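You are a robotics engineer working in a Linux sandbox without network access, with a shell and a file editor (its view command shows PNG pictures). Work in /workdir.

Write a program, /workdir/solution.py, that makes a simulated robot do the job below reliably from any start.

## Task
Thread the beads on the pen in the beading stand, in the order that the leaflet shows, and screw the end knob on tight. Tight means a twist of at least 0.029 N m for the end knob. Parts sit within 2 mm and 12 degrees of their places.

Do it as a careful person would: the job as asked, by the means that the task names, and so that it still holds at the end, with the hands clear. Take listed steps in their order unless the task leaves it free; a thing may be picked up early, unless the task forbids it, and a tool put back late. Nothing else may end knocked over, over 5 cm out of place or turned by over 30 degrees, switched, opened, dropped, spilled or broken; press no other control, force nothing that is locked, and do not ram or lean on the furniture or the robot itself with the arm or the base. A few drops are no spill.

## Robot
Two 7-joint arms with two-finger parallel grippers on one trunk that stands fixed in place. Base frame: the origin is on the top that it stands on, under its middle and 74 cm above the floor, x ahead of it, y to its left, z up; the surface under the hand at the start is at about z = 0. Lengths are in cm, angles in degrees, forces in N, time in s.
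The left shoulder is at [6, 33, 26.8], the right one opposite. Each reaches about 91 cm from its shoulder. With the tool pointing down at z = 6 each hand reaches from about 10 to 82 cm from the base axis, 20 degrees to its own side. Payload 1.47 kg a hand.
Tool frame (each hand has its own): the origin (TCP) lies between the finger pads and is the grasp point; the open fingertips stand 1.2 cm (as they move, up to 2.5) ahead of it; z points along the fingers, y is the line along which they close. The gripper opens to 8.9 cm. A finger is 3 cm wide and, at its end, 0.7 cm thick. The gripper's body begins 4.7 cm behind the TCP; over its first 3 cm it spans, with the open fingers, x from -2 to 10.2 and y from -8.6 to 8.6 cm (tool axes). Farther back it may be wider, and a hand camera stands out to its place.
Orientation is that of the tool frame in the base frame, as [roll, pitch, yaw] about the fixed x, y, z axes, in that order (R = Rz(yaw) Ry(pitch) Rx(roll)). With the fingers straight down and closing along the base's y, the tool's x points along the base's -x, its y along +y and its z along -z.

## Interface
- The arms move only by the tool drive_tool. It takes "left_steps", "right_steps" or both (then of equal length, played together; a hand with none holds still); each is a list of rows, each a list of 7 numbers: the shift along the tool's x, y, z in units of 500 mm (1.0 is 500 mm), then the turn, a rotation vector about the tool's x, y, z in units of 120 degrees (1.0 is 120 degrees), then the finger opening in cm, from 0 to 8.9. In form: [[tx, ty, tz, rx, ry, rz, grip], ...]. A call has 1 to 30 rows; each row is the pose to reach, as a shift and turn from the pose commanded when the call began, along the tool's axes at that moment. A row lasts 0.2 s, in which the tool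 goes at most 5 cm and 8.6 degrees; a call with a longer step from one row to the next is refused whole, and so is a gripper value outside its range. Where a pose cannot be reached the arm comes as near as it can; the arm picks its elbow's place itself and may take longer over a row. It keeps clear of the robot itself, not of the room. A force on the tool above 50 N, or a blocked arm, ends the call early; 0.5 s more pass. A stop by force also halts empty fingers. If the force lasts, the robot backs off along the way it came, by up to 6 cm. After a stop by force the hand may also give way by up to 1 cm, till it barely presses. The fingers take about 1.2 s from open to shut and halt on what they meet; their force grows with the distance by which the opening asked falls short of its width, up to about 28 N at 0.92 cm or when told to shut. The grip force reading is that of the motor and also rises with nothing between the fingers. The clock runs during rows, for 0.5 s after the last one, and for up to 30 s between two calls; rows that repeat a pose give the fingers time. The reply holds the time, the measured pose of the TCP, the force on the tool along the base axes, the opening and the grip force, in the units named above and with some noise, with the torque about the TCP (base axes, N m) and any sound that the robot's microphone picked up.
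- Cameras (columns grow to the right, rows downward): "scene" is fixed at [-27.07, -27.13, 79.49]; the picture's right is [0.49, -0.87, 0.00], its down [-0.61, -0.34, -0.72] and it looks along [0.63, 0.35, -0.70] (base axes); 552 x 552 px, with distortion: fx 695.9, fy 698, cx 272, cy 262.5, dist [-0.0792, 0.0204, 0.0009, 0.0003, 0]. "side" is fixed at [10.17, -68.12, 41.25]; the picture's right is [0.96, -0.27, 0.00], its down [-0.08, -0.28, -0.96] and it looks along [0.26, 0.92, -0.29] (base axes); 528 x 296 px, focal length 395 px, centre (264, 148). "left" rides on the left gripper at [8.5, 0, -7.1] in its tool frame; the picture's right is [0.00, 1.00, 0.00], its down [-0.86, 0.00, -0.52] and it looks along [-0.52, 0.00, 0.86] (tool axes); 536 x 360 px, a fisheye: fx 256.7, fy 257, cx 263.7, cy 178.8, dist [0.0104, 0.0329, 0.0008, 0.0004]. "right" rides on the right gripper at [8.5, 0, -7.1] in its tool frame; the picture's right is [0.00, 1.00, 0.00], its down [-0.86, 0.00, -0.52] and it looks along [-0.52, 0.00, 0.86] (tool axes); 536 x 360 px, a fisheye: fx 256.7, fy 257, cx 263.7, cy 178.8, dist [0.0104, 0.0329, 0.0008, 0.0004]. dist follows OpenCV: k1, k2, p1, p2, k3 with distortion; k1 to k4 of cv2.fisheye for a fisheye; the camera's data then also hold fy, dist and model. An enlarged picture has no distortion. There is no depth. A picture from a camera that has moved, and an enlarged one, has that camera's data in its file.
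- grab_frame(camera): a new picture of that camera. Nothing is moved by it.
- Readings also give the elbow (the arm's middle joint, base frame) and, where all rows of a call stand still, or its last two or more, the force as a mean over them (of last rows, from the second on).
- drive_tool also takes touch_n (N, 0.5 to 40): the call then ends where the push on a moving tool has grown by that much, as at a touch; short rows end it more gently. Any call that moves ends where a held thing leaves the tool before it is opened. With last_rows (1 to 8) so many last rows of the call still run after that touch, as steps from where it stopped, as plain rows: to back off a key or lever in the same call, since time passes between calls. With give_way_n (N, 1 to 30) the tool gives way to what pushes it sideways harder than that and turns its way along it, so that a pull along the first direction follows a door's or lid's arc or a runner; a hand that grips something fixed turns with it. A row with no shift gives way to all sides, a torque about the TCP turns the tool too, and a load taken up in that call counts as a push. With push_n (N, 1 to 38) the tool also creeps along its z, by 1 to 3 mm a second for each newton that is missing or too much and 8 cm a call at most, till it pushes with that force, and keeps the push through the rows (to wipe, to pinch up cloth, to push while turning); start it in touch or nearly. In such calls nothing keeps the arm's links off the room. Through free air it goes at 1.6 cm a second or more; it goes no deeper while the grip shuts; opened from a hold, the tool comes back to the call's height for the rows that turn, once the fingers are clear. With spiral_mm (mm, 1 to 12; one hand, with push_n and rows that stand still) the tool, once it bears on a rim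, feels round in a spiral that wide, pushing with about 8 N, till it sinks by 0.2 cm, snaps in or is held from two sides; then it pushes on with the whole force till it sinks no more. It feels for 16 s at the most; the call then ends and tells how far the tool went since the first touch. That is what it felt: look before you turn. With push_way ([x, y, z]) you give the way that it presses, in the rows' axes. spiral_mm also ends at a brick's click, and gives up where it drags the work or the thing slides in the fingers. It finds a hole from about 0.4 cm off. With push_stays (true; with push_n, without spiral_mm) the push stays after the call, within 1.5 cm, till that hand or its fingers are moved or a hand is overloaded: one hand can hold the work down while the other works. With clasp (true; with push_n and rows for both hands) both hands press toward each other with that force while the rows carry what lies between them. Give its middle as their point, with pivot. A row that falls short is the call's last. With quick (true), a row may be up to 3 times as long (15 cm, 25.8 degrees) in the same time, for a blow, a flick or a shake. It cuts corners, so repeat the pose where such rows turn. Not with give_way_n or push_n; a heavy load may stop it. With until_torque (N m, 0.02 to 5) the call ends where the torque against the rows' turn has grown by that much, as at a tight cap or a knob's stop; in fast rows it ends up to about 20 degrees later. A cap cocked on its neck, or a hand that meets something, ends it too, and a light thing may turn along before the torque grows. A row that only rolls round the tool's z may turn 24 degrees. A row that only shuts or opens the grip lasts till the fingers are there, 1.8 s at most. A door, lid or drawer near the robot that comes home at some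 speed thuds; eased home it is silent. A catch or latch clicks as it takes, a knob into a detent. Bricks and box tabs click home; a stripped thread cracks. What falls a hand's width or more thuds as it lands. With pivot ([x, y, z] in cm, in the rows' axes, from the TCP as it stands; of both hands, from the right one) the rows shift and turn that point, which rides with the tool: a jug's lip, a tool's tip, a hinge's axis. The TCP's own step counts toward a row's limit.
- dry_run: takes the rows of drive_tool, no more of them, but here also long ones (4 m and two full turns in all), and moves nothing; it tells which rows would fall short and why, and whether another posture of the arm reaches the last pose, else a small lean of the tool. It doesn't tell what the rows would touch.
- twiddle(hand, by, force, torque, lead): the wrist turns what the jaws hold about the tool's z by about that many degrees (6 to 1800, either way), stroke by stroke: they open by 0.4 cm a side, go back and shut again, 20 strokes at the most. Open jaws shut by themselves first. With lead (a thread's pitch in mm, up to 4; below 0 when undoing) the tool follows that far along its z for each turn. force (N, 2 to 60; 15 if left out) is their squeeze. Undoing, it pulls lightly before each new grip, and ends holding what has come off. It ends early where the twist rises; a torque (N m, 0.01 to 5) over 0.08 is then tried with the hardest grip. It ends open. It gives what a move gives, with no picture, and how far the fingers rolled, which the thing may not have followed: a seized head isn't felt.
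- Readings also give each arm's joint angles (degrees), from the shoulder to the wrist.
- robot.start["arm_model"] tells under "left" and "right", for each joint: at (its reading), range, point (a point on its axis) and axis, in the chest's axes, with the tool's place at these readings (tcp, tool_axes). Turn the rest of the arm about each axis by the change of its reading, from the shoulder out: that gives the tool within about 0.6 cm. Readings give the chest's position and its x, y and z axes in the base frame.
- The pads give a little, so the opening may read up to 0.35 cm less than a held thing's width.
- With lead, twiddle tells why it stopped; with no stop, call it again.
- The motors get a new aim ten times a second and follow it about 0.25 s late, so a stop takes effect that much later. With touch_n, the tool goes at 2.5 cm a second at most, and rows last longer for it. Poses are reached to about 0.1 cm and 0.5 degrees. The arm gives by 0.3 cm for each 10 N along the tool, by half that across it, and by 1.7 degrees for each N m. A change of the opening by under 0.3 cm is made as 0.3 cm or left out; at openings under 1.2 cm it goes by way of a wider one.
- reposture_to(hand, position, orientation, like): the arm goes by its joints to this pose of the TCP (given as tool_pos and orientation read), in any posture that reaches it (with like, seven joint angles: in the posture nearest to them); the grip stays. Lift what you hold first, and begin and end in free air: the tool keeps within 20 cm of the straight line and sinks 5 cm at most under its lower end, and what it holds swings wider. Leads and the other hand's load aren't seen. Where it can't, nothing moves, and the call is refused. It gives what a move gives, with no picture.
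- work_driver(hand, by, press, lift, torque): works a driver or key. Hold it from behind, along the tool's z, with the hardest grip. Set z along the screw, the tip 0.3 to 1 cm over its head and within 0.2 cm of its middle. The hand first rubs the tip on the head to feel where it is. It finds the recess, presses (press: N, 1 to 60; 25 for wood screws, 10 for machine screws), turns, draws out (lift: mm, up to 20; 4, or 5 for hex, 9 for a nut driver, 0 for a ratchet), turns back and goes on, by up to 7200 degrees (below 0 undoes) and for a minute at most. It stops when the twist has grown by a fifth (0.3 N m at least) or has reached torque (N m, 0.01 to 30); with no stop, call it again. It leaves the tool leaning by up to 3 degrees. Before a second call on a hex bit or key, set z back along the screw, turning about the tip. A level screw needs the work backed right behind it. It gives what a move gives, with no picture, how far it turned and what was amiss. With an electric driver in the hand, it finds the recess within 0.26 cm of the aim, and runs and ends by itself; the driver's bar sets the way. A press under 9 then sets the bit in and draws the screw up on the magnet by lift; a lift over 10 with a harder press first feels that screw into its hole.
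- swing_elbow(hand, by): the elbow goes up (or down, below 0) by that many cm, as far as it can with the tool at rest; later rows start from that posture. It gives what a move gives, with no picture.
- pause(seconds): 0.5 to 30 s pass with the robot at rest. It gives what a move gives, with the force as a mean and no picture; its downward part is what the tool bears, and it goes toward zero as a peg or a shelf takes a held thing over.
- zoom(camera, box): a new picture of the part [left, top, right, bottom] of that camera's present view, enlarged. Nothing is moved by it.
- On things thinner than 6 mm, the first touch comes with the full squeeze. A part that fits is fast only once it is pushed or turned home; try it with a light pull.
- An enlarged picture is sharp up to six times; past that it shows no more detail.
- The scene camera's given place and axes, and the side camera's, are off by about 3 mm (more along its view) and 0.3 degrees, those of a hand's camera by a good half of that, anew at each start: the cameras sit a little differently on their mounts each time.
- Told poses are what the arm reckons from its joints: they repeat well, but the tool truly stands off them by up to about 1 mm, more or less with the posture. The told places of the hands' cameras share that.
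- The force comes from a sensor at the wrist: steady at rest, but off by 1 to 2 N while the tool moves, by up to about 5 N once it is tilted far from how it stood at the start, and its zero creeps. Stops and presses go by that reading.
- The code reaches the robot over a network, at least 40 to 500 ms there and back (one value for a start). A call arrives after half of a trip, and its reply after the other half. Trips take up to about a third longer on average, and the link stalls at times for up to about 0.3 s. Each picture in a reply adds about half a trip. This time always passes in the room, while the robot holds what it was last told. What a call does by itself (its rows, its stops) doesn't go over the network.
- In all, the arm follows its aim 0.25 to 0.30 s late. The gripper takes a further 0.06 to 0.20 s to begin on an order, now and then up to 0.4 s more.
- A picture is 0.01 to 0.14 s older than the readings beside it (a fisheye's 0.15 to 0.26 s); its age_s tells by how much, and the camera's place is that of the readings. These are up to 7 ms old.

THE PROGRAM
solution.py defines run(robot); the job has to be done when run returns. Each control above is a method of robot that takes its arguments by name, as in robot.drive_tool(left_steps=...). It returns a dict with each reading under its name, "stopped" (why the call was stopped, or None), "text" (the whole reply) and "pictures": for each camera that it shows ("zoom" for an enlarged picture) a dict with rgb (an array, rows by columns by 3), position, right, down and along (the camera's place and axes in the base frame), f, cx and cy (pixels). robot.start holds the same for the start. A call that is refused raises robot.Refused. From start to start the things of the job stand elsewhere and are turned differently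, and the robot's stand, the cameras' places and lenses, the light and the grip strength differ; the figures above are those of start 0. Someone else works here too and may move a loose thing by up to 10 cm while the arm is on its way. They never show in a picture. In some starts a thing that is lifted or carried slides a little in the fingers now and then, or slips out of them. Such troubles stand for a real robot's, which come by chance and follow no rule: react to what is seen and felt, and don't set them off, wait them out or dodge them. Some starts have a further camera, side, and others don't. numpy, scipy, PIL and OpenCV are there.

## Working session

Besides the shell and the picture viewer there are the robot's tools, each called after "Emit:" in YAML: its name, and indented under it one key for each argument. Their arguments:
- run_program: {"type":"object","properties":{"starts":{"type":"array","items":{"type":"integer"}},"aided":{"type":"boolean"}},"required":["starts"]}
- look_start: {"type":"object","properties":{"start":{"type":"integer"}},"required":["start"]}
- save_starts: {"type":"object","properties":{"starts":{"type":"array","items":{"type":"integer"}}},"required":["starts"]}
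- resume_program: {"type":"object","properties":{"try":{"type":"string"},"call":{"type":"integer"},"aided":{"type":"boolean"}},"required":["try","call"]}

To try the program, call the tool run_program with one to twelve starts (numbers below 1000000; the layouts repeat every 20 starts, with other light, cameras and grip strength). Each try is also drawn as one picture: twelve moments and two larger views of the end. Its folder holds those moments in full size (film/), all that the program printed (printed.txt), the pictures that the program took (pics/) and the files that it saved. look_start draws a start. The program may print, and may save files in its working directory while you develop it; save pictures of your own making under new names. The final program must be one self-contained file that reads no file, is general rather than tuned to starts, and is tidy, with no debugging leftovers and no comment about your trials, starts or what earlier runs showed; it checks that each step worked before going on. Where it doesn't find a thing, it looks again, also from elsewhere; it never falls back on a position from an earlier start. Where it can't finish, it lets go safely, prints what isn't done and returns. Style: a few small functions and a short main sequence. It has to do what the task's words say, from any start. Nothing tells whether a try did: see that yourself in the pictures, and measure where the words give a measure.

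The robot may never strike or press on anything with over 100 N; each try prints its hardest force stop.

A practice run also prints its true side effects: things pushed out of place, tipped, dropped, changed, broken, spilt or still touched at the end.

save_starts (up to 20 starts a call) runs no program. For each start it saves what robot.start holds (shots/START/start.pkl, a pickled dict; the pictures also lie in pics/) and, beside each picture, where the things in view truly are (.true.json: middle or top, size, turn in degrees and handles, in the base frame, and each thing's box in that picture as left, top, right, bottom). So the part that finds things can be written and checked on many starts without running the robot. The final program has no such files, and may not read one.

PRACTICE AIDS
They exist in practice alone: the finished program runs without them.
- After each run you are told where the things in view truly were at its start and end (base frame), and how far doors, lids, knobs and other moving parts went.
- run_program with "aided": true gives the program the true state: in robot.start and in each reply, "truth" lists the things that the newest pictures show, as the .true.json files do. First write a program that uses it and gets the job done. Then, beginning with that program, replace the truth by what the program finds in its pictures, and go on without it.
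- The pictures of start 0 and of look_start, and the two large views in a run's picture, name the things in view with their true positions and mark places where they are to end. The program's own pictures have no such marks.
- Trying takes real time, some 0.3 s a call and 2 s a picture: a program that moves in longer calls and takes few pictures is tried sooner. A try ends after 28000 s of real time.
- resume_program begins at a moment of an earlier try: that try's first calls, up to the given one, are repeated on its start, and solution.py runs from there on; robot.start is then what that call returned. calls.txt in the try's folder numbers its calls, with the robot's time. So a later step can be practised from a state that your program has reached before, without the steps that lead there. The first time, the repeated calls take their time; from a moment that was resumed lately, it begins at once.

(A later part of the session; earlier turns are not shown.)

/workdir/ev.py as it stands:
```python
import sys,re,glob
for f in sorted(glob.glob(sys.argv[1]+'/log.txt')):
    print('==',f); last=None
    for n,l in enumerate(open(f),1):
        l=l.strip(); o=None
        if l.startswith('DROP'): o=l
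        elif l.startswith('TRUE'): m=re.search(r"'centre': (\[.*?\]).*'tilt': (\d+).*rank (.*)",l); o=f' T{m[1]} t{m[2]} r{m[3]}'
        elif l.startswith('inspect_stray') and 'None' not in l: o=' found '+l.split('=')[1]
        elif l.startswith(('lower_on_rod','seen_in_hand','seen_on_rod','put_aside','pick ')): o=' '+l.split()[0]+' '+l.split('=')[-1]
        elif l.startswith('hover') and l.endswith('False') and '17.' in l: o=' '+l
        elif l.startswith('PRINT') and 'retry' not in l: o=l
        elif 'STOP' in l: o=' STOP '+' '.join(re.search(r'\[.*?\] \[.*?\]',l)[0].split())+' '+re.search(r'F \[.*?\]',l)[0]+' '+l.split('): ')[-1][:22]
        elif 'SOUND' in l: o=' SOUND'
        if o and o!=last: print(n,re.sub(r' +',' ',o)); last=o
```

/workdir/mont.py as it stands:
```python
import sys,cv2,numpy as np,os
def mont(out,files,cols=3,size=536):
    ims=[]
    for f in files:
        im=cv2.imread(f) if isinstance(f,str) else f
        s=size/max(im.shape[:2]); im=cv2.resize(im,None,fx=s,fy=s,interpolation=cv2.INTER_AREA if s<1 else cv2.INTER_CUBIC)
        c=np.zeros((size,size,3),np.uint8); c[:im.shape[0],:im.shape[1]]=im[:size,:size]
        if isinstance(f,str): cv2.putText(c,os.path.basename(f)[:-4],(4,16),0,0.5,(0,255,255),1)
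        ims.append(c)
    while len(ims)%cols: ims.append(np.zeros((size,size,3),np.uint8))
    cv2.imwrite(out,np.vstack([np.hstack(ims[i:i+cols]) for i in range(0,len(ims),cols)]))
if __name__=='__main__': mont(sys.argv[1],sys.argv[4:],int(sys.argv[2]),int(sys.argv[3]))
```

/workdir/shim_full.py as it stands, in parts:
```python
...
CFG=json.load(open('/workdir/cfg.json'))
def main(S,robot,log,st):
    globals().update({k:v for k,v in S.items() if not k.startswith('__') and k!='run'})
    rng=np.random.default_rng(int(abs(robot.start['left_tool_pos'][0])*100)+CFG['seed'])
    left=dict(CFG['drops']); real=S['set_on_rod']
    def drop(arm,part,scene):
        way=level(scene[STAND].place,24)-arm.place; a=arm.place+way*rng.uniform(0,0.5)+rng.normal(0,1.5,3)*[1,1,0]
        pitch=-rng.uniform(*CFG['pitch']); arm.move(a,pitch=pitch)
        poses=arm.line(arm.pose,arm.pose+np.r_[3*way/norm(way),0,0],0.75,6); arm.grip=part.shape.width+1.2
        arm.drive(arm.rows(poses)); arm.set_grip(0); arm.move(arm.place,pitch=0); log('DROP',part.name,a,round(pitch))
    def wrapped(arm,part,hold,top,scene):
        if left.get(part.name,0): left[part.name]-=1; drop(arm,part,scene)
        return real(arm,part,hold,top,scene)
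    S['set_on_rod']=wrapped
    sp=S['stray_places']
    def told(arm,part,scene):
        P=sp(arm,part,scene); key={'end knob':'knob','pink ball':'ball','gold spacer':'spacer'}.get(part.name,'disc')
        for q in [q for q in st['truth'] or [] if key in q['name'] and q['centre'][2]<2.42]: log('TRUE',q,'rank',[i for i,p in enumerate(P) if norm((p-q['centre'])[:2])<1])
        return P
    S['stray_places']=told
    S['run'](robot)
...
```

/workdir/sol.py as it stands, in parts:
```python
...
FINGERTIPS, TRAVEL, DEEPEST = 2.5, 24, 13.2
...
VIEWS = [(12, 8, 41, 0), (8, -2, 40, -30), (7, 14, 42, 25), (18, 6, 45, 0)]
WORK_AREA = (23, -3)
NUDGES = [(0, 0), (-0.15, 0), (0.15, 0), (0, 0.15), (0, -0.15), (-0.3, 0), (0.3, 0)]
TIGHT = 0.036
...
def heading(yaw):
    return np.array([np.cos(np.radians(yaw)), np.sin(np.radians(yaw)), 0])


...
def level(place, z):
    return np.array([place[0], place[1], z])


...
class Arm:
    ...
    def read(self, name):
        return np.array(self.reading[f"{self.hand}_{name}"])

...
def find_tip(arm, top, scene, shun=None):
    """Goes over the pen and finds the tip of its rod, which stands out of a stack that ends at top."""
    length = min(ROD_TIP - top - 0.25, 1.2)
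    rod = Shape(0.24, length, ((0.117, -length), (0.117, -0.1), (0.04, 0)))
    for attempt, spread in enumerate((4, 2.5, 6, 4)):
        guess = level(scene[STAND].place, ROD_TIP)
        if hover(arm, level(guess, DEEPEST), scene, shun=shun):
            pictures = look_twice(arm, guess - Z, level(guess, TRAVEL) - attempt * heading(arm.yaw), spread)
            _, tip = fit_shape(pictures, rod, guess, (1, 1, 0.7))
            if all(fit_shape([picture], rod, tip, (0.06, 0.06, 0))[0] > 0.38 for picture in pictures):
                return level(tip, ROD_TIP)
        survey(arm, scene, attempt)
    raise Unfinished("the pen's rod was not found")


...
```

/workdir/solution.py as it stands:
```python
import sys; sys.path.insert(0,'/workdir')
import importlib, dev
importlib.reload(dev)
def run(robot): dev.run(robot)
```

```bash
cd /workdir && for s in 037_start126 036_start409 036_start408 036_start400; do echo == $s; sed -n '/^calibrate>/,/^  calibrate/p' runs/$s/log.txt | grep "fit_shape\|find_tip\|reachable.*True" | cut -c1-130; done; python3 mont.py /tmp/m.png 5 300 $(ls runs/037_start126/z/*find_tip.jpg | head -10) $(ls runs/036_start409/z/*find_tip.jpg | head -10)
```

```text
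== 037_start126
  reachable  [ 28.    22.67  13.2  -25.16   0.  ]  = True
    pic z/005_find_tip ([28.   22.67 16.  ] 45)
    pic z/006_find_tip ([28.   22.67 16.  ] 45)
  fit_shape ( ) ROD [28.   22.67 17.  ] (1 1 0.700) = (0.598 [28.07 22.35 16.79])
  fit_shape () ROD [28.07 22.35 16.79] (0.060 0.060 0) = (0.660 [28.07 22.35 16.79])
  fit_shape () ROD [28.07 22.35 16.79] (0.060 0.060 0) = (0.562 [27.98 22.34 16.79])
  find_tip  9.350  = [28.07 22.35 17.  ]
  reachable  [  28.     22.67   13.2  -100.16    0.  ]  = True
    pic z/007_find_tip ([28.   22.67 16.  ] 45)
    pic z/008_find_tip ([28.   22.67 16.  ] 45)
  fit_shape ( ) ROD [28.   22.67 17.  ] (1 1 0.700) = (0.507 [27.88 22.3  16.7 ])
  fit_shape () ROD [27.88 22.3  16.7 ] (0.060 0.060 0) = (0.369 [27.88 22.3  16.7 ])
  reachable  [  28.     22.67   13.2  -100.16    0.  ]  = True
    pic z/010_find_tip ([28.   22.67 16.  ] 45)
    pic z/011_find_tip ([28.   22.67 16.  ] 45)
  fit_shape ( ) ROD [28.   22.67 17.  ] (1 1 0.700) = (0.474 [27.88 22.26 16.92])
  fit_shape () ROD [27.88 22.26 16.92] (0.060 0.060 0) = (0.343 [27.88 22.27 16.92])
  reachable  [  28.     22.67   13.2  -100.16    0.  ]  = True
    pic z/013_find_tip ([28.   22.67 16.  ] 45)
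    pic z/014_find_tip ([28.   22.67 16.  ] 45)
  fit_shape ( ) ROD [28.   22.67 17.  ] (1 1 0.700) = (0.373 [28.05 22.45 16.54])
  fit_shape () ROD [28.05 22.45 16.54] (0.060 0.060 0) = (0.472 [28.05 22.45 16.54])
  fit_shape () ROD [28.05 22.45 16.54] (0.060 0.060 0) = (0.332 [28.09 22.4  16.54])
  reachable  [  28.     22.67   13.2  -100.16    0.  ]  = True
    pic z/016_find_tip ([28.   22.67 16.  ] 45)
    pic z/017_find_tip ([28.   22.67 16.  ] 45)
  fit_shape ( ) ROD [28.   22.67 17.  ] (1 1 0.700) = (0.554 [27.88 22.27 16.97])
  fit_shape () ROD [27.88 22.27 16.97] (0.060 0.060 0) = (0.511 [27.88 22.27 16.97])
  fit_shape () ROD [27.88 22.27 16.97] (0.060 0.060 0) = (0.620 [27.89 22.25 16.97])
  find_tip  9.350  -25.159 = [27.88 22.27 17.  ]
== 036_start409
  reachable  [ 17.67  18.    13.2  -52.13   0.  ]  = True
    pic z/005_find_tip ([17.67 18.   16.  ] 45)
    pic z/006_find_tip ([17.67 18.   16.  ] 45)
  fit_shape ( ) ROD [17.67 18.   17.  ] (1 1 0.700) = (0.502 [17.78 17.71 17.09])
  fit_shape () ROD [17.78 17.71 17.09] (0.060 0.060 0) = (0.398 [17.78 17.71 17.09])
  fit_shape () ROD [17.78 17.71 17.09] (0.060 0.060 0) = (0.606 [17.8  17.7  17.09])
  find_tip  9.350  = [17.78 17.71 17.  ]
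  reachable  [  17.67   18.     13.2  -127.13    0.  ]  = True
    pic z/007_find_tip ([17.67 18.   16.  ] 45)
    pic z/008_find_tip ([17.67 18.   16.  ] 45)
  fit_shape ( ) ROD [17.67 18.   17.  ] (1 1 0.700) = (0.498 [18.06 17.82 16.85])
  fit_shape () ROD [18.06 17.82 16.85] (0.060 0.060 0) = (0.363 [18.06 17.82 16.85])
  reachable  [  17.67   17.67   13.2  -127.73    0.  ]  = True
    pic z/010_find_tip ([17.67 17.67 16.  ] 45)
    pic z/011_find_tip ([17.67 17.67 16.  ] 45)
  fit_shape ( ) ROD [17.67 17.67 17.  ] (1 1 0.700) = (0.509 [18.05 17.76 17.15])
  fit_shape () ROD [18.05 17.76 17.15] (0.060 0.060 0) = (0.378 [18.04 17.75 17.15])
  reachable  [  17.67   18.     13.2  -127.13    0.  ]  = True
    pic z/013_find_tip ([17.67 18.   16.  ] 45)
    pic z/014_find_tip ([17.67 18.   16.  ] 45)
  fit_shape ( ) ROD [17.67 18.   17.  ] (1 1 0.700) = (0.559 [18.09 17.82 16.88])
  fit_shape () ROD [18.09 17.82 16.88] (0.060 0.060 0) = (0.503 [18.01 17.81 16.88])
  fit_shape () ROD [18.09 17.82 16.88] (0.060 0.060 0) = (0.627 [18.09 17.82 16.88])
  find_tip  9.350  -52.125 = [18.09 17.82 17.  ]
== 036_start408
  reachable  [ 18.    12.67  13.2  -59.45   0.  ]  = True
    pic z/005_find_tip ([18.   12.67 16.  ] 45)
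    pic z/006_find_tip ([18.   12.67 16.  ] 45)
  fit_shape ( ) ROD [18.   12.67 17.  ] (1 1 0.700) = (0.382 [18.1  12.46 16.64])
  fit_shape () ROD [18.1  12.46 16.64] (0.060 0.060 0) = (0.451 [18.1  12.47 16.64])
  fit_shape () ROD [18.1  12.46 16.64] (0.060 0.060 0) = (0.333 [18.17 12.42 16.64])
  reachable  [ 18.    13.    13.2  -59.04   0.  ]  = True
    pic z/008_find_tip ([18. 13. 16.] 45)
    pic z/009_find_tip ([18. 13. 16.] 45)
  fit_shape ( ) ROD [18. 13. 17.] (1 1 0.700) = (0.540 [18.05 12.28 16.79])
  fit_shape () ROD [18.05 12.28 16.79] (0.060 0.060 0) = (0.583 [18.05 12.27 16.79])
  fit_shape () ROD [18.05 12.28 16.79] (0.060 0.060 0) = (0.509 [18.02 12.27 16.79])
  find_tip  9.350  = [18.05 12.28 17.  ]
  reachable  [18.   13.   13.2  15.96  0.  ]  = True
    pic z/010_find_tip ([18. 13. 16.] 45)
    pic z/011_find_tip ([18. 13. 16.] 45)
  fit_shape ( ) ROD [18. 13. 17.] (1 1 0.700) = (0.434 [18.36 12.57 17.11])
  fit_shape () ROD [18.36 12.57 17.11] (0.060 0.060 0) = (0.428 [18.36 12.56 17.11])
  fit_shape () ROD [18.36 12.57 17.11] (0.060 0.060 0) = (0.488 [18.29 12.5  17.11])
  find_tip  9.350  -59.036 = [18.36 12.57 17.  ]
== 036_start400
  reachable  [ 23.    22.67  13.2  -31.29   0.  ]  = True
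    pic z/005_find_tip ([23.   22.67 16.  ] 45)
    pic z/006_find_tip ([23.   22.67 16.  ] 45)
  fit_shape ( ) ROD [23.   22.67 17.  ] (1 1 0.700) = (0.307 [22.94 22.64 16.66])
  fit_shape () ROD [22.94 22.64 16.66] (0.060 0.060 0) = (0.338 [22.94 22.64 16.66])
  reachable  [ 23.    22.67  13.2  -31.29   0.  ]  = True
    pic z/008_find_tip ([23.   22.67 16.  ] 45)
    pic z/009_find_tip ([23.   22.67 16.  ] 45)
  fit_shape ( ) ROD [23.   22.67 17.  ] (1 1 0.700) = (0.600 [22.93 22.61 16.75])
  fit_shape () ROD [22.93 22.61 16.75] (0.060 0.060 0) = (0.604 [22.93 22.61 16.75])
  fit_shape () ROD [22.93 22.61 16.75] (0.060 0.060 0) = (0.597 [22.94 22.61 16.75])
  find_tip  9.350  = [22.93 22.61 17.  ]
  reachable  [  23.     22.67   13.2  -106.29    0.  ]  = True
    pic z/010_find_tip ([23.   22.67 16.  ] 45)
    pic z/011_find_tip ([23.   22.67 16.  ] 45)
  fit_shape ( ) ROD [23.   22.67 17.  ] (1 1 0.700) = (0.570 [23.03 22.63 16.66])
  fit_shape () ROD [23.03 22.63 16.66] (0.060 0.060 0) = (0.540 [23.04 22.64 16.66])
  fit_shape () ROD [23.03 22.63 16.66] (0.060 0.060 0) = (0.617 [23.03 22.61 16.66])
  find_tip  9.350  -31.293 = [23.03 22.63 17.  ]
```

View /tmp/m.png

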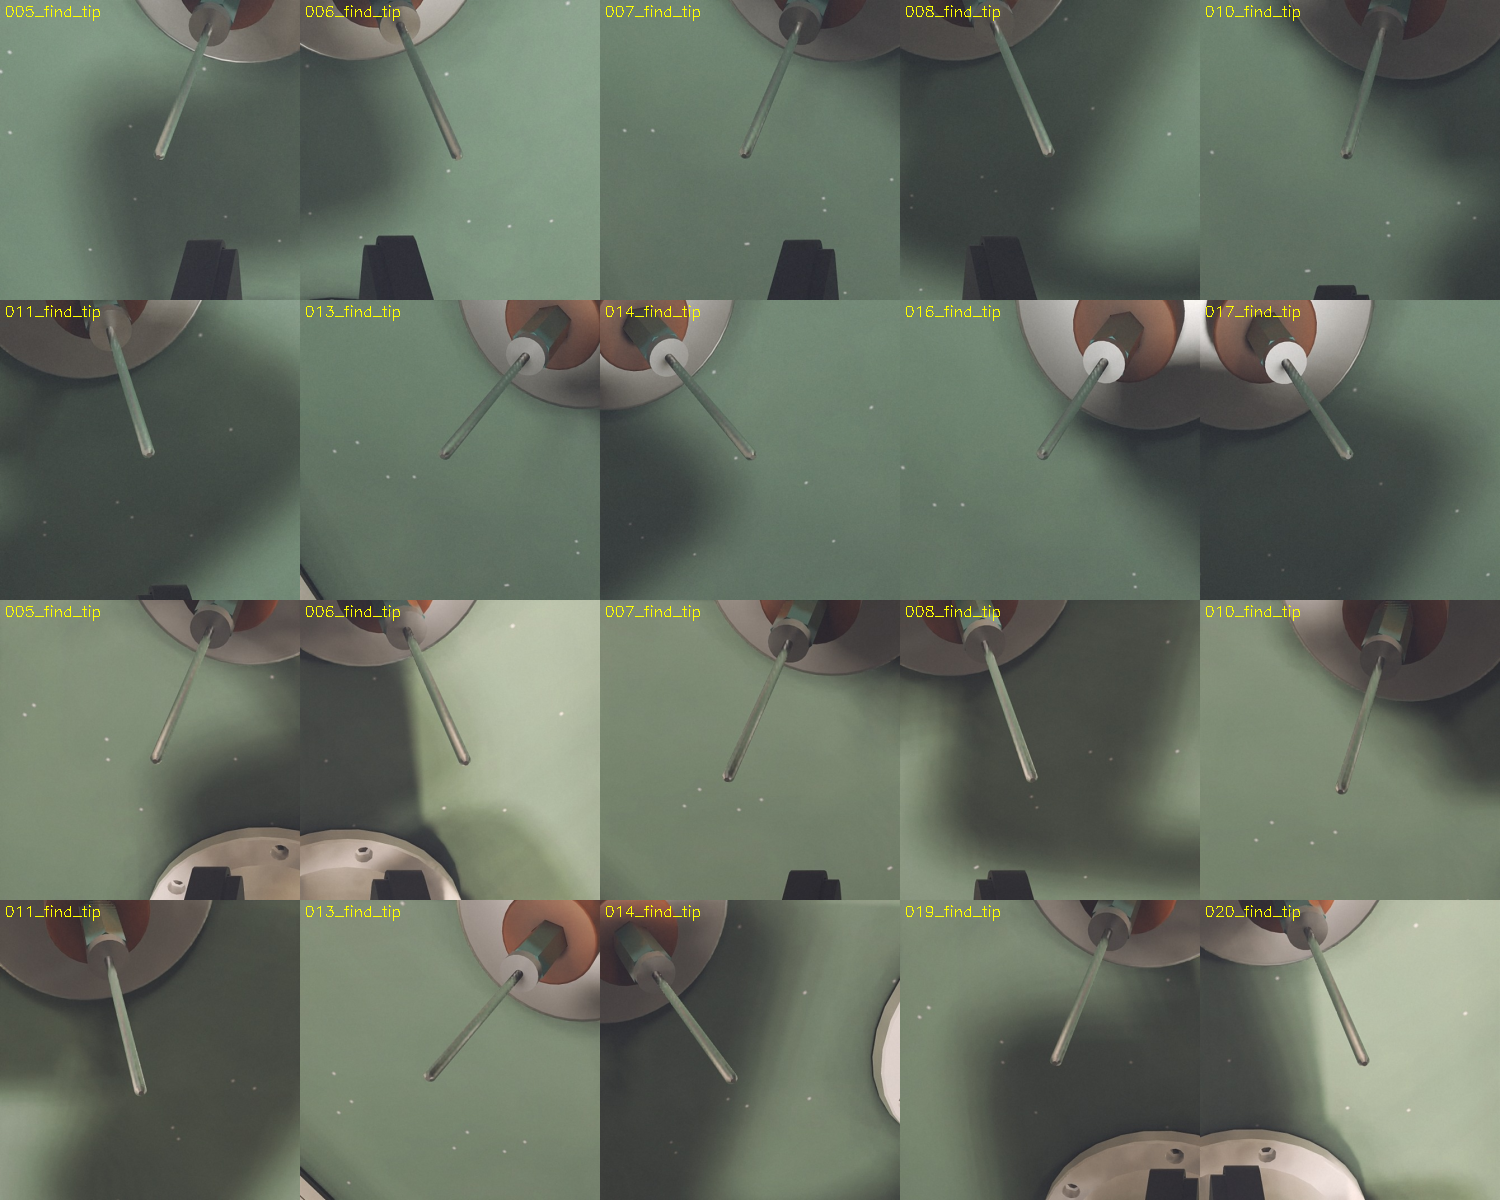

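```bash
cd /workdir && python3 - <<'E'
s=open('sol.py').read()
def rep(a,b):
    global s
    assert s.count(a)==1,a
    s=s.replace(a,b)
rep("for attempt, spread in enumerate((4, 2.5, 6, 4)):","for attempt, (spread, back) in enumerate(ROD_VIEWS):")
rep("level(guess, TRAVEL) - attempt * heading(arm.yaw), spread)","level(guess, TRAVEL) - back * heading(arm.yaw), spread)")
rep("WORK_AREA = (23, -3)\n","ROD_VIEWS = [(4, 0), (2.5, 1), (6, 2), (4, 3), (2, 0), (3, 4), (5, 1), (2, 2.5)]\nWORK_AREA = (23, -3)\n")
open('sol.py','w').write(s)
s=open('shim_full.py').read()
s=s.replace("left=dict(CFG['drops']);","import os; left=dict(CFG['drops'].get(os.getcwd()[-3:],{'end knob':1}));")
open('shim_full.py','w').write(s)
E
echo '{"seed":3,"pitch":[15,45],"drops":{"503":{"blue disc":1},"506":{"gold spacer":1},"517":{"pink ball":1},"519":{"red disc":1}}}' > cfg.json; cp shim_full.py solution.py
```

```text
(no output)
```

Emit:
run_program:
  starts: [500,501,502,503,506,507,508,517,519]
  aided: true

```text
start 500: the program ran to its end; ended at 1604 s after 1043 calls; force stops 0; side effects: none; picture: runs/038_start500/film.png
truly, at the start (base frame, cm): beadable pen middle [23.0, 22.5, 9.2], turned -90.0 degrees; disc bead middle [24.7, -1.2, 2.6], turned 107.0 degrees; spacer bead middle [16.6, 9.5, 2.5], turned 107.0 degrees; disc bead middle [21.6, -6.6, 2.6], turned 107.0 degrees; spacer bead middle [17.9, 5.4, 2.5], turned 107.0 degrees; glitter ball bead middle [22.3, 6.8, 3.1], turned 107.0 degrees; spacer bead middle [19.1, 1.4, 2.5], turned 107.0 degrees; disc bead middle [27.2, -9.2, 2.6], turned 107.0 degrees; spacer bead middle [20.4, -2.6, 2.5], turned 107.0 degrees; disc bead middle [22.8, -10.6, 2.6], turned 107.0 degrees; end knob middle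 [21.0, 10.8, 2.9], turned 107.0 degrees; beading leaflet middle [51.8, 26.1, 13.3], turned -96.0 degrees; beading stand middle [23.0, 22.5, 2.6], turned -90.0 degrees; barrel bead middle [23.5, 2.8, 2.9], turned 107.0 degrees; barrel bead middle [26.0, -5.2, 2.9], turned 107.0 degrees; bead board middle [21.9, 0.1, 1.3], turned -73.0 degrees
truly, at the end (base frame, cm): beadable pen middle [23.0, 22.5, 9.2], turned -90.0 degrees; disc bead middle [23.0, 22.5, 9.8], turned 127.0 degrees; disc bead middle [23.0, 22.5, 11.0], turned 129.0 degrees; glitter ball bead middle [23.0, 22.5, 12.8], turned 128.0 degrees; disc bead middle [23.0, 22.4, 14.6], turned 124.0 degrees; disc bead middle [23.0, 22.5, 15.8], turned 140.0 degrees; end knob middle [-5.2, 18.4, 0.7], turned -49.0 degrees; barrel bead middle [23.6, 2.8, 2.9], turned 107.0 degrees; barrel bead middle [26.1, -5.2, 2.9], turned 107.0 degrees; bead board middle [22.1, 0.2, 1.3], turned -73.0 degrees; beading stand middle [23.0, 22.5, 2.6], turned -90.0 degrees; purple t-shirt middle [42.3, 63.9, 3.4], its own corners (two of the hem, then the upper outer ends) [[40.8, 59.5, 0.1], [40.4, 65.0, 0.1], [40.4, 73.8, 0.1], [47.4, 59.4, 0.1]], the middle of its top edge [42.5, 66.9, 5.7], 19% lying open
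The other hand takes over: the end knob could not be picked up.
Stopped: the end knob could not be picked up. Not done: end knob.

start 501: the program ran to its end; ended at 1303 s after 919 calls; force stops 0; side effects: none; picture: runs/038_start501/film.png
truly, at the start (base frame, cm): beadable pen middle [18.0, 22.5, 9.2], turned -90.0 degrees; disc bead middle [15.8, -1.3, 2.6], turned 76.0 degrees; spacer bead middle [14.4, 12.0, 2.5], turned 76.0 degrees; disc bead middle [10.3, -4.3, 2.6], turned 76.0 degrees; spacer bead middle [13.4, 8.0, 2.5], turned 76.0 degrees; glitter ball bead middle [17.8, 6.9, 3.1], turned 76.0 degrees; spacer bead middle [12.3, 3.9, 2.5], turned 76.0 degrees; disc bead middle [13.8, -9.5, 2.6], turned 76.0 degrees; spacer bead middle [11.3, -0.2, 2.5], turned 76.0 degrees; disc bead middle [9.3, -8.3, 2.6], turned 76.0 degrees; end knob middle [18.8, 10.9, 2.9], turned 76.0 degrees; beading leaflet middle [42.7, 11.2, 13.3], turned -69.0 degrees; folded purple t-shirt middle [38.0, -28.0, 3.1], turned -89.0 degrees; folded purple t-shirt middle [39.0, -27.6, 1.0], turned -91.0 degrees; beading stand middle [18.0, 22.5, 2.6], turned -90.0 degrees; barrel bead middle [16.8, 2.8, 2.9], turned 76.0 degrees
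truly, at the end (base frame, cm): beadable pen middle [18.0, 22.5, 9.2], turned -96.0 degrees; disc bead middle [18.0, 22.6, 9.8], turned 36.0 degrees; disc bead middle [18.0, 22.5, 11.0], turned 71.0 degrees; glitter ball bead middle [18.0, 22.6, 12.8], turned -8.0 degrees; spacer bead middle [18.0, 22.6, 14.0], turned 43.0 degrees; disc bead middle [18.0, 22.5, 14.6], turned 61.0 degrees; spacer bead middle [18.0, 22.6, 15.2], turned 24.0 degrees; disc bead middle [18.0, 22.6, 15.8], turned 66.0 degrees; end knob middle [18.0, 22.5, 16.9], turned -39.0 degrees; beading stand middle [18.0, 22.5, 2.6], turned -90.0 degrees; barrel bead middle [16.8, 2.8, 2.9], turned 76.0 degrees; beading leaflet middle [42.7, 11.2, 13.3], turned -69.0 degrees; bead board middle [14.1, 1.3, 1.3], turned -104.0 degrees; barrel bead middle [14.8, -5.4, 2.9], turned 76.0 degrees; purple t-shirt middle [37.3, 63.9, 3.4], its own corners (two of the hem, then the upper outer ends) [[35.8, 59.5, 0.1], [35.4, 65.0, 0.1], [35.4, 73.8, 0.1], [42.5, 59.4, 0.1]], the middle of its top edge [37.5, 66.9, 5.7], 19% lying open
The beads are threaded and the end knob is tight.

start 502: the program ran to its end; ended at 1875 s after 989 calls; force stops 0; side effects: bead knob is still touched; picture: runs/038_start502/film.png
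truly, at the start (base frame, cm): beadable pen middle [28.0, 27.5, 9.2], turned -90.0 degrees; disc bead middle [24.4, 0.4, 2.6], turned 60.0 degrees; spacer bead middle [26.8, 13.6, 2.5], turned 60.0 degrees; disc bead middle [18.3, -0.9, 2.6], turned 60.0 degrees; spacer bead middle [24.7, 10.0, 2.5], turned 60.0 degrees; glitter ball bead middle [28.6, 7.7, 3.1], turned 60.0 degrees; spacer bead middle [22.5, 6.4, 2.5], turned 60.0 degrees; disc bead middle [20.1, -6.8, 2.6], turned 60.0 degrees; spacer bead middle [20.4, 2.8, 2.5], turned 60.0 degrees; disc bead middle [16.1, -4.5, 2.6], turned 60.0 degrees; end knob middle [30.7, 11.3, 2.9], turned 60.0 degrees; beading leaflet middle [55.5, 20.4, 13.3], turned -82.0 degrees; beading stand middle [28.0, 27.5, 2.6], turned -90.0 degrees; folded purple t-shirt middle [48.0, -22.9, 3.1], turned -89.0 degrees; barrel bead middle [22.2, -3.2, 2.9], turned 60.0 degrees; barrel bead middle [26.5, 4.0, 2.9], turned 60.0 degrees
truly, at the end (base frame, cm): beadable pen middle [28.0, 27.5, 9.2], turned -90.0 degrees; disc bead middle [28.1, 27.5, 9.8], turned 84.0 degrees; spacer bead middle [28.0, 27.5, 10.4], turned 120.0 degrees; disc bead middle [28.1, 27.5, 11.0], turned 101.0 degrees; spacer bead middle [28.1, 27.5, 11.6], turned 90.0 degrees; glitter ball bead middle [28.0, 27.5, 12.8], turned 103.0 degrees; spacer bead middle [28.1, 27.5, 14.0], turned 98.0 degrees; disc bead middle [28.1, 27.5, 14.6], turned 116.0 degrees; spacer bead middle [28.0, 27.4, 15.2], turned 91.0 degrees; disc bead middle [28.1, 27.4, 15.8], turned 75.0 degrees; end knob middle [25.1, 58.0, 45.8], turned 47.0 degrees; barrel bead middle [22.3, -3.2, 2.9], turned 60.0 degrees; barrel bead middle [26.5, 4.1, 2.9], turned 60.0 degrees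; bead board middle [23.5, 3.4, 1.3], turned -120.0 degrees; beading stand middle [28.0, 27.5, 2.6], turned -90.0 degrees
The other hand takes over: the end knob is not on the rod.
Stopped: the end knob could not be picked up. Not done: end knob.

start 503: the program ran to its end; ended at 1018 s after 746 calls; force stops 0; side effects: none; picture: runs/038_start503/film.png
truly, at the start (base frame, cm): beadable pen middle [28.0, 17.5, 9.2], turned -90.0 degrees; disc bead middle [26.2, -7.4, 2.6], turned 99.0 degrees; spacer bead middle [19.8, 4.3, 2.5], turned 99.0 degrees; disc bead middle [22.3, -12.3, 2.6], turned 99.0 degrees; spacer bead middle [20.4, 0.2, 2.5], turned 99.0 degrees; glitter ball bead middle [25.0, 0.9, 3.1], turned 99.0 degrees; spacer bead middle [21.1, -4.0, 2.5], turned 99.0 degrees; disc bead middle [27.5, -15.7, 2.6], turned 99.0 degrees; spacer bead middle [21.7, -8.1, 2.5], turned 99.0 degrees; disc bead middle [22.9, -16.4, 2.6], turned 99.0 degrees; end knob middle [24.4, 5.0, 2.9], turned 99.0 degrees; folded purple t-shirt middle [48.0, -32.9, 3.1], turned -89.0 degrees; folded purple t-shirt middle [49.0, -32.5, 1.0], turned -91.0 degrees; beading leaflet middle [55.1, 17.2, 13.3], turned -94.0 degrees; barrel bead middle [26.9, -11.6, 2.9], turned 99.0 degrees; beading stand middle [28.0, 17.5, 2.6], turned -90.0 degrees
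truly, at the end (base frame, cm): beadable pen middle [28.0, 17.5, 9.2], turned -96.0 degrees; disc bead middle [28.0, 17.4, 9.8], turned 116.0 degrees; spacer bead middle [28.0, 17.5, 10.4], turned 121.0 degrees; disc bead middle [28.0, 17.5, 11.0], turned -180.0 degrees; spacer bead middle [28.0, 17.5, 11.6], turned 124.0 degrees; glitter ball bead middle [28.0, 17.5, 12.8], turned 116.0 degrees; spacer bead middle [28.0, 17.5, 14.0], turned 120.0 degrees; disc bead middle [28.0, 17.5, 14.6], turned 109.0 degrees; spacer bead middle [28.0, 17.5, 15.2], turned 100.0 degrees; disc bead middle [28.0, 17.5, 15.8], turned 108.0 degrees; end knob middle [28.0, 17.5, 16.9], turned 58.0 degrees; beading stand middle [28.0, 17.5, 2.6], turned -90.0 degrees; beading leaflet middle [55.1, 17.2, 13.3], turned -94.0 degrees; barrel bead middle [25.5, -3.4, 2.9], turned 100.0 degrees; bead board middle [23.6, -5.7, 1.3], turned -81.0 degrees; barrel bead middle [26.8, -11.6, 2.9], turned 99.0 degrees
The beads are threaded and the end knob is tight.

start 506: the program ran to its end; ended at 778 s after 590 calls; force stops 0; side effects: none; picture: runs/038_start506/film.png
truly, at the start (base frame, cm): beadable pen middle [28.0, 22.5, 9.2], turned -90.0 degrees; disc bead middle [33.2, -1.3, 2.6], turned 99.0 degrees; spacer bead middle [26.7, 10.4, 2.5], turned 99.0 degrees; disc bead middle [29.2, -6.2, 2.6], turned 99.0 degrees; spacer bead middle [27.4, 6.3, 2.5], turned 99.0 degrees; glitter ball bead middle [31.9, 7.0, 3.1], turned 99.0 degrees; spacer bead middle [28.0, 2.1, 2.5], turned 99.0 degrees; disc bead middle [34.4, -9.7, 2.6], turned 99.0 degrees; spacer bead middle [28.6, -2.0, 2.5], turned 99.0 degrees; disc bead middle [29.9, -10.3, 2.6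], turned 99.0 degrees; end knob middle [31.3, 11.1, 2.9], turned 99.0 degrees; barrel bead middle [33.8, -5.5, 2.9], turned 99.0 degrees; folded purple t-shirt middle [48.0, -27.9, 3.1], turned -89.0 degrees; barrel bead middle [32.5, 2.8, 2.9], turned 99.0 degrees; beading leaflet middle [55.9, 20.4, 13.3], turned -86.0 degrees; bead board middle [30.6, 0.4, 1.3], turned -81.0 degrees
truly, at the end (base frame, cm): beadable pen middle [28.0, 22.5, 9.2], turned -96.0 degrees; disc bead middle [28.0, 22.5, 9.8], turned 147.0 degrees; spacer bead middle [28.0, 22.5, 15.2], turned 85.0 degrees; disc bead middle [28.0, 22.5, 11.0], turned 133.0 degrees; spacer bead middle [28.0, 22.5, 10.4], turned 119.0 degrees; glitter ball bead middle [28.0, 22.5, 12.8], turned 122.0 degrees; spacer bead middle [28.0, 22.5, 11.6], turned 142.0 degrees; disc bead middle [28.0, 22.5, 14.6], turned 128.0 degrees; spacer bead middle [28.0, 22.5, 14.0], turned 134.0 degrees; disc bead middle [28.0, 22.5, 15.8], turned 129.0 degrees; end knob middle [28.0, 22.5, 16.9], turned 62.0 degrees; beading stand middle [28.0, 22.5, 2.6], turned -90.0 degrees; barrel bead middle [32.5, 2.8, 2.9], turned 99.0 degrees; beading leaflet middle [55.9, 20.4, 13.3], turned -86.0 degrees; bead board middle [30.6, 0.4, 1.3], turned -81.0 degrees; barrel bead middle [33.8, -5.5, 2.9], turned 99.0 degrees
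The beads are threaded and the end knob is tight.

start 507: the program ran to its end; ended at 1286 s after 920 calls; force stops 0; side effects: none; picture: runs/038_start507/film.png
truly, at the start (base frame, cm): beadable pen middle [28.0, 22.5, 9.2], turned -90.0 degrees; disc bead middle [34.7, -3.5, 2.6], turned 71.0 degrees; spacer bead middle [34.4, 9.9, 2.5], turned 71.0 degrees; disc bead middle [28.9, -5.9, 2.6], turned 71.0 degrees; spacer bead middle [33.0, 6.0, 2.5], turned 71.0 degrees; glitter ball bead middle [37.4, 4.5, 3.1], turned 71.0 degrees; spacer bead middle [31.7, 2.0, 2.5], turned 71.0 degrees; disc bead middle [31.9, -11.4, 2.6], turned 71.0 degrees; spacer bead middle [30.3, -2.0, 2.5], turned 71.0 degrees; disc bead middle [27.6, -9.9, 2.6], turned 71.0 degrees; end knob middle [38.7, 8.5, 2.9], turned 71.0 degrees; barrel bead middle [36.0, 0.5, 2.9], turned 71.0 degrees; beading leaflet middle [56.6, 17.9, 13.3], turned -98.0 degrees; bead board middle [33.2, -0.7, 1.3], turned -109.0 degrees; beading stand middle [28.0, 22.5, 2.6], turned -90.0 degrees; barrel bead middle [33.3, -7.4, 2.9], turned 71.0 degrees
truly, at the end (base frame, cm): beadable pen middle [28.0, 22.5, 9.2], turned -96.0 degrees; disc bead middle [28.0, 22.6, 9.8], turned 75.0 degrees; spacer bead middle [28.0, 22.5, 10.4], turned 86.0 degrees; disc bead middle [28.0, 22.5, 11.0], turned 86.0 degrees; spacer bead middle [28.0, 22.6, 11.6], turned 78.0 degrees; glitter ball bead middle [28.0, 22.5, 12.8], turned 115.0 degrees; spacer bead middle [28.0, 22.5, 14.0], turned 70.0 degrees; disc bead middle [28.0, 22.6, 14.6], turned 79.0 degrees; spacer bead middle [28.0, 22.6, 15.2], turned 78.0 degrees; disc bead middle [28.0, 22.5, 15.8], turned 100.0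 degrees; end knob middle [28.0, 22.5, 16.9], turned 120.0 degrees; beading stand middle [28.0, 22.5, 2.6], turned -90.0 degrees; beading leaflet middle [56.6, 17.9, 13.3], turned -98.0 degrees; barrel bead middle [36.1, 0.5, 2.9], turned 71.0 degrees; bead board middle [33.2, -0.7, 1.3], turned -109.0 degrees; barrel bead middle [33.3, -7.4, 2.9], turned 71.0 degrees
The beads are threaded and the end knob is tight.

start 508: the program ran to its end; ended at 1059 s after 600 calls; force stops 0; side effects: none; picture: runs/038_start508/film.png
truly, at the start (base frame, cm): beadable pen middle [18.0, 12.5, 9.2], turned -90.0 degrees; disc bead middle [21.7, -8.7, 2.6], turned 120.0 degrees; spacer bead middle [11.5, 0.0, 2.5], turned 120.0 degrees; disc bead middle [19.8, -14.6, 2.6], turned 120.0 degrees; spacer bead middle [13.5, -3.7, 2.5], turned 120.0 degrees; glitter ball bead middle [17.5, -1.4, 3.1], turned 120.0 degrees; spacer bead middle [15.6, -7.3, 2.5], turned 120.0 degrees; disc bead middle [25.9, -16.0, 2.6], turned 120.0 degrees; spacer bead middle [17.7, -11.0, 2.5], turned 120.0 degrees; disc bead middle [21.9, -18.2, 2.6], turned 120.0 degrees; end knob middle [15.4, 2.3, 2.9], turned 120.0 degrees; folded purple t-shirt middle [38.0, -38.0, 3.1], turned -89.0 degrees; folded purple t-shirt middle [39.0, -37.5, 1.0], turned -91.0 degrees; beading leaflet middle [44.9, 1.6, 13.3], turned -93.0 degrees; barrel bead middle [19.6, -5.0, 2.9], turned 120.0 degrees; barrel bead middle [23.8, -12.3, 2.9], turned 120.0 degrees
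truly, at the end (base frame, cm): beadable pen middle [18.0, 12.5, 9.2], turned -96.0 degrees; disc bead middle [18.1, 12.5, 9.8], turned 128.0 degrees; disc bead middle [18.0, 12.5, 11.0], turned 136.0 degrees; spacer bead middle [18.0, 12.5, 11.6], turned 77.0 degrees; glitter ball bead middle [18.0, 12.5, 12.8], turned 84.0 degrees; spacer bead middle [18.0, 12.5, 14.0], turned 84.0 degrees; disc bead middle [18.0, 12.5, 14.6], turned 128.0 degrees; spacer bead middle [18.0, 12.5, 15.2], turned 141.0 degrees; disc bead middle [18.0, 12.5, 15.8], turned 130.0 degrees; end knob middle [18.0, 12.5, 16.9], turned -57.0 degrees; beading stand middle [18.0, 12.5, 2.6], turned -90.0 degrees; barrel bead middle [19.7, -5.0, 2.9], turned 120.0 degrees; beading leaflet middle [44.9, 1.6, 13.3], turned -93.0 degrees; bead board middle [18.7, -8.0, 1.3], turned -60.0 degrees; barrel bead middle [23.9, -12.3, 2.9], turned 120.0 degrees
The beads are threaded and the end knob is tight.

start 517: the program ran to its end; ended at 1507 s after 972 calls; force stops 0; side effects: none; picture: runs/038_start517/film.png
truly, at the start (base frame, cm): beadable pen middle [13.0, 17.5, 9.2], turned -90.0 degrees; disc bead middle [19.7, -7.7, 2.6], turned 75.0 degrees; spacer bead middle [18.6, 5.7, 2.5], turned 75.0 degrees; disc bead middle [14.2, -10.5, 2.6], turned 75.0 degrees; spacer bead middle [17.5, 1.6, 2.5], turned 75.0 degrees; glitter ball bead middle [21.9, 0.4, 3.1], turned 75.0 degrees; spacer bead middle [16.4, -2.4, 2.5], turned 75.0 degrees; disc bead middle [17.6, -15.8, 2.6], turned 75.0 degrees; spacer bead middle [15.3, -6.5, 2.5], turned 75.0 degrees; disc bead middle [13.1, -14.6, 2.6], turned 75.0 degrees; end knob middle [23.0, 4.5, 2.9], turned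 75.0 degrees; folded purple t-shirt middle [33.0, -33.0, 3.1], turned -89.0 degrees; beading leaflet middle [42.1, 19.3, 13.3], turned -87.0 degrees; folded purple t-shirt middle [34.0, -32.6, 1.0], turned -91.0 degrees; barrel bead middle [20.8, -3.6, 2.9], turned 75.0 degrees; barrel bead middle [18.7, -11.7, 2.9], turned 75.0 degrees
truly, at the end (base frame, cm): beadable pen middle [13.0, 17.5, 9.2], turned -96.0 degrees; disc bead middle [13.0, 17.5, 9.8], turned 74.0 degrees; spacer bead middle [13.0, 17.4, 10.4], turned 41.0 degrees; disc bead middle [13.0, 17.5, 11.0], turned 74.0 degrees; spacer bead middle [13.0, 17.5, 11.6], turned 3.0 degrees; glitter ball bead middle [13.0, 17.5, 12.8], turned -167.0 degrees; spacer bead middle [13.0, 17.5, 14.0], turned 13.0 degrees; disc bead middle [13.0, 17.4, 14.6], turned 96.0 degrees; spacer bead middle [13.0, 17.4, 15.2], turned 51.0 degrees; disc bead middle [13.0, 17.5, 15.8], turned 72.0 degrees; end knob middle [13.0, 17.5, 16.9], turned 34.0 degrees; beading stand middle [13.0, 17.5, 2.6], turned -90.0 degrees; barrel bead middle [20.8, -3.6, 2.9], turned 75.0 degrees; beading leaflet middle [42.1, 19.3, 13.3], turned -87.0 degrees; bead board middle [18.1, -5.1, 1.3], turned -105.0 degrees; barrel bead middle [18.7, -11.8, 2.9], turned 75.0 degrees
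The beads are threaded and the end knob is tight.

start 519: the program ran to its end; ended at 1392 s after 1088 calls; force stops 0; side effects: none; picture: runs/038_start519/film.png
truly, at the start (base frame, cm): beadable pen middle [18.0, 12.5, 9.2], turned -90.0 degrees; disc bead middle [24.6, -13.3, 2.6], turned 84.0 degrees; spacer bead middle [21.3, -0.3, 2.5], turned 84.0 degrees; disc bead middle [19.6, -17.0, 2.6], turned 84.0 degrees; spacer bead middle [20.9, -4.4, 2.5], turned 84.0 degrees; glitter ball bead middle [25.5, -4.9, 3.1], turned 84.0 degrees; spacer bead middle [20.5, -8.6, 2.5], turned 84.0 degrees; disc bead middle [23.7, -21.6, 2.6], turned 84.0 degrees; spacer bead middle [20.0, -12.8, 2.5], turned 84.0 degrees; disc bead middle [19.2, -21.2, 2.6], turned 84.0 degrees; end knob middle [25.9, -0.8, 2.9], turned 84.0 degrees; beading leaflet middle [46.0, 2.8, 13.3], turned -106.0 degrees; folded purple t-shirt middle [38.0, -38.0, 3.1], turned -89.0 degrees; folded purple t-shirt middle [39.0, -37.5, 1.0], turned -91.0 degrees; barrel bead middle [24.2, -17.5, 2.9], turned 84.0 degrees; barrel bead middle [25.0, -9.1, 2.9], turned 84.0 degrees
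truly, at the end (base frame, cm): beadable pen middle [18.0, 12.5, 9.2], turned -90.0 degrees; disc bead middle [18.0, 12.5, 9.8], turned 85.0 degrees; spacer bead middle [18.0, 12.5, 10.4], turned 85.0 degrees; disc bead middle [18.0, 12.5, 11.0], turned 97.0 degrees; spacer bead middle [18.0, 12.5, 11.6], turned 109.0 degrees; glitter ball bead middle [18.0, 12.5, 12.8], turned 95.0 degrees; spacer bead middle [18.0, 12.5, 14.0], turned 85.0 degrees; disc bead middle [18.0, 12.5, 14.6], turned -163.0 degrees; spacer bead middle [18.0, 12.5, 15.2], turned 99.0 degrees; disc bead middle [8.4, -1.3, 0.7], turned -66.0 degrees; end knob middle [25.9, -0.7, 2.9], turned 84.0 degrees; barrel bead middle [24.2, -17.4, 2.9], turned 84.0 degrees; barrel bead middle [25.1, -9.1, 2.9], turned 84.0 degrees; bead board middle [22.6, -10.9, 1.3], turned -96.0 degrees; folded purple t-shirt middle [38.0, -38.0, 3.1], turned -89.0 degrees; folded purple t-shirt middle [39.0, -37.5, 1.0], turned -91.0 degrees
The other hand takes over: the red disc could not be picked up.
Stopped: the red disc could not be picked up. Not done: red disc, end knob.
```

```bash
cd /workdir && ls && wc -l sol.py && python3 ev.py runs/038_start502 | sed -n '/DROP/,$p' | head -120
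```

```text
__pycache__
cfg.json
collect.py
collect2.py
dev.py
ev.py
last.sh
lay.py
lib.py
mont.py
p1.py
p2.py
p3.py
p4.py
p5.py
p6.py
pics
probe.py
rep.py
runs
shim.py
shim_drop.py
shim_full.py
shim_leaf.py
shim_stray.py
shots
sol.py
sol_v1.py
sol_v2.py
sol_v3.py
sol_v4.py
sol_v5.py
sol_v6.py
sol_v7.py
sol_v8.py
solution.py
start0
t1.py
t10.py
t11.py
t12.py
t13.py
t14.py
t15.py
t16.py
t17.py
t18.py
t19.py
t2.py
t20.py
t21.py
t22.py
t23.py
t24.py
t25.py
t3.py
t30.pkl
t30.py
t31.pkl
t31.py
t4.py
t5.py
t6.py
t7.py
t8.py
t9.py
tq.py
tr.py
v
vis.py
846 sol.py
623 DROP end knob [28.74 16.31 24.01] -27
704  T[19.6, 22.0, 0.7] t127 r[0]
718  found ([19.85 21.87 0.64] 90 350)
729  pick ([-0.71 0.03 1.92] -90)
745  seen_in_hand [-0.74 0.08 1.92]
752  STOP [28.1, 29.35, 18.68] [19.0, -90.0, 71.6] F [-1.1, -0.4, 1.0] the force on the tool 
756  STOP [28.1, 29.39, 18.7] [-162.2, -90.0, -106.6] F [-1.2, 0.1, 1.0] the force on the tool 
760  lower_on_rod False
778  seen_in_hand [-1.2 0.1 2.69]
793  lower_on_rod False
811  seen_in_hand [-1.23 0.09 2.57]
826  lower_on_rod False
844  seen_in_hand [-1.44 0.05 2.66]
859  lower_on_rod False
877  seen_in_hand [-1.31 0.07 2.54]
892  lower_on_rod False
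909  seen_in_hand [-0.73 0.06 1.92]
916  STOP [28.05, 29.66, 17.84] [-78.0, -90.0, 169.3] F [-0.8, 0.1, 0.9] the force on the tool 
924  lower_on_rod False
941  seen_in_hand [-0.72 0.09 1.92]
948  STOP [28.21, 29.11, 18.66] [178.7, -90.0, -87.5] F [-0.9, 0.3, 0.9] the force on the tool 
956  lower_on_rod False
968  put_aside [28.46 -6.04 1.5 ]
1036  T[28.5, -5.4, 0.6] t90 r[0]
1050  found ([28.6 -5.46 0.64] 90 90)
1063  pick ([ 0.69 -0.02 1.91] 90)
1066  STOP [28.5, 17.87, 23.99] [-179.9, -0.1, -36.7] F [-0.2, 0.5, -0.7] the held thing left th
1080 PRINT The other hand takes over: the end knob is not on the rod.
1606 PRINT Stopped: the end knob could not be picked up. Not done: end knob.
```

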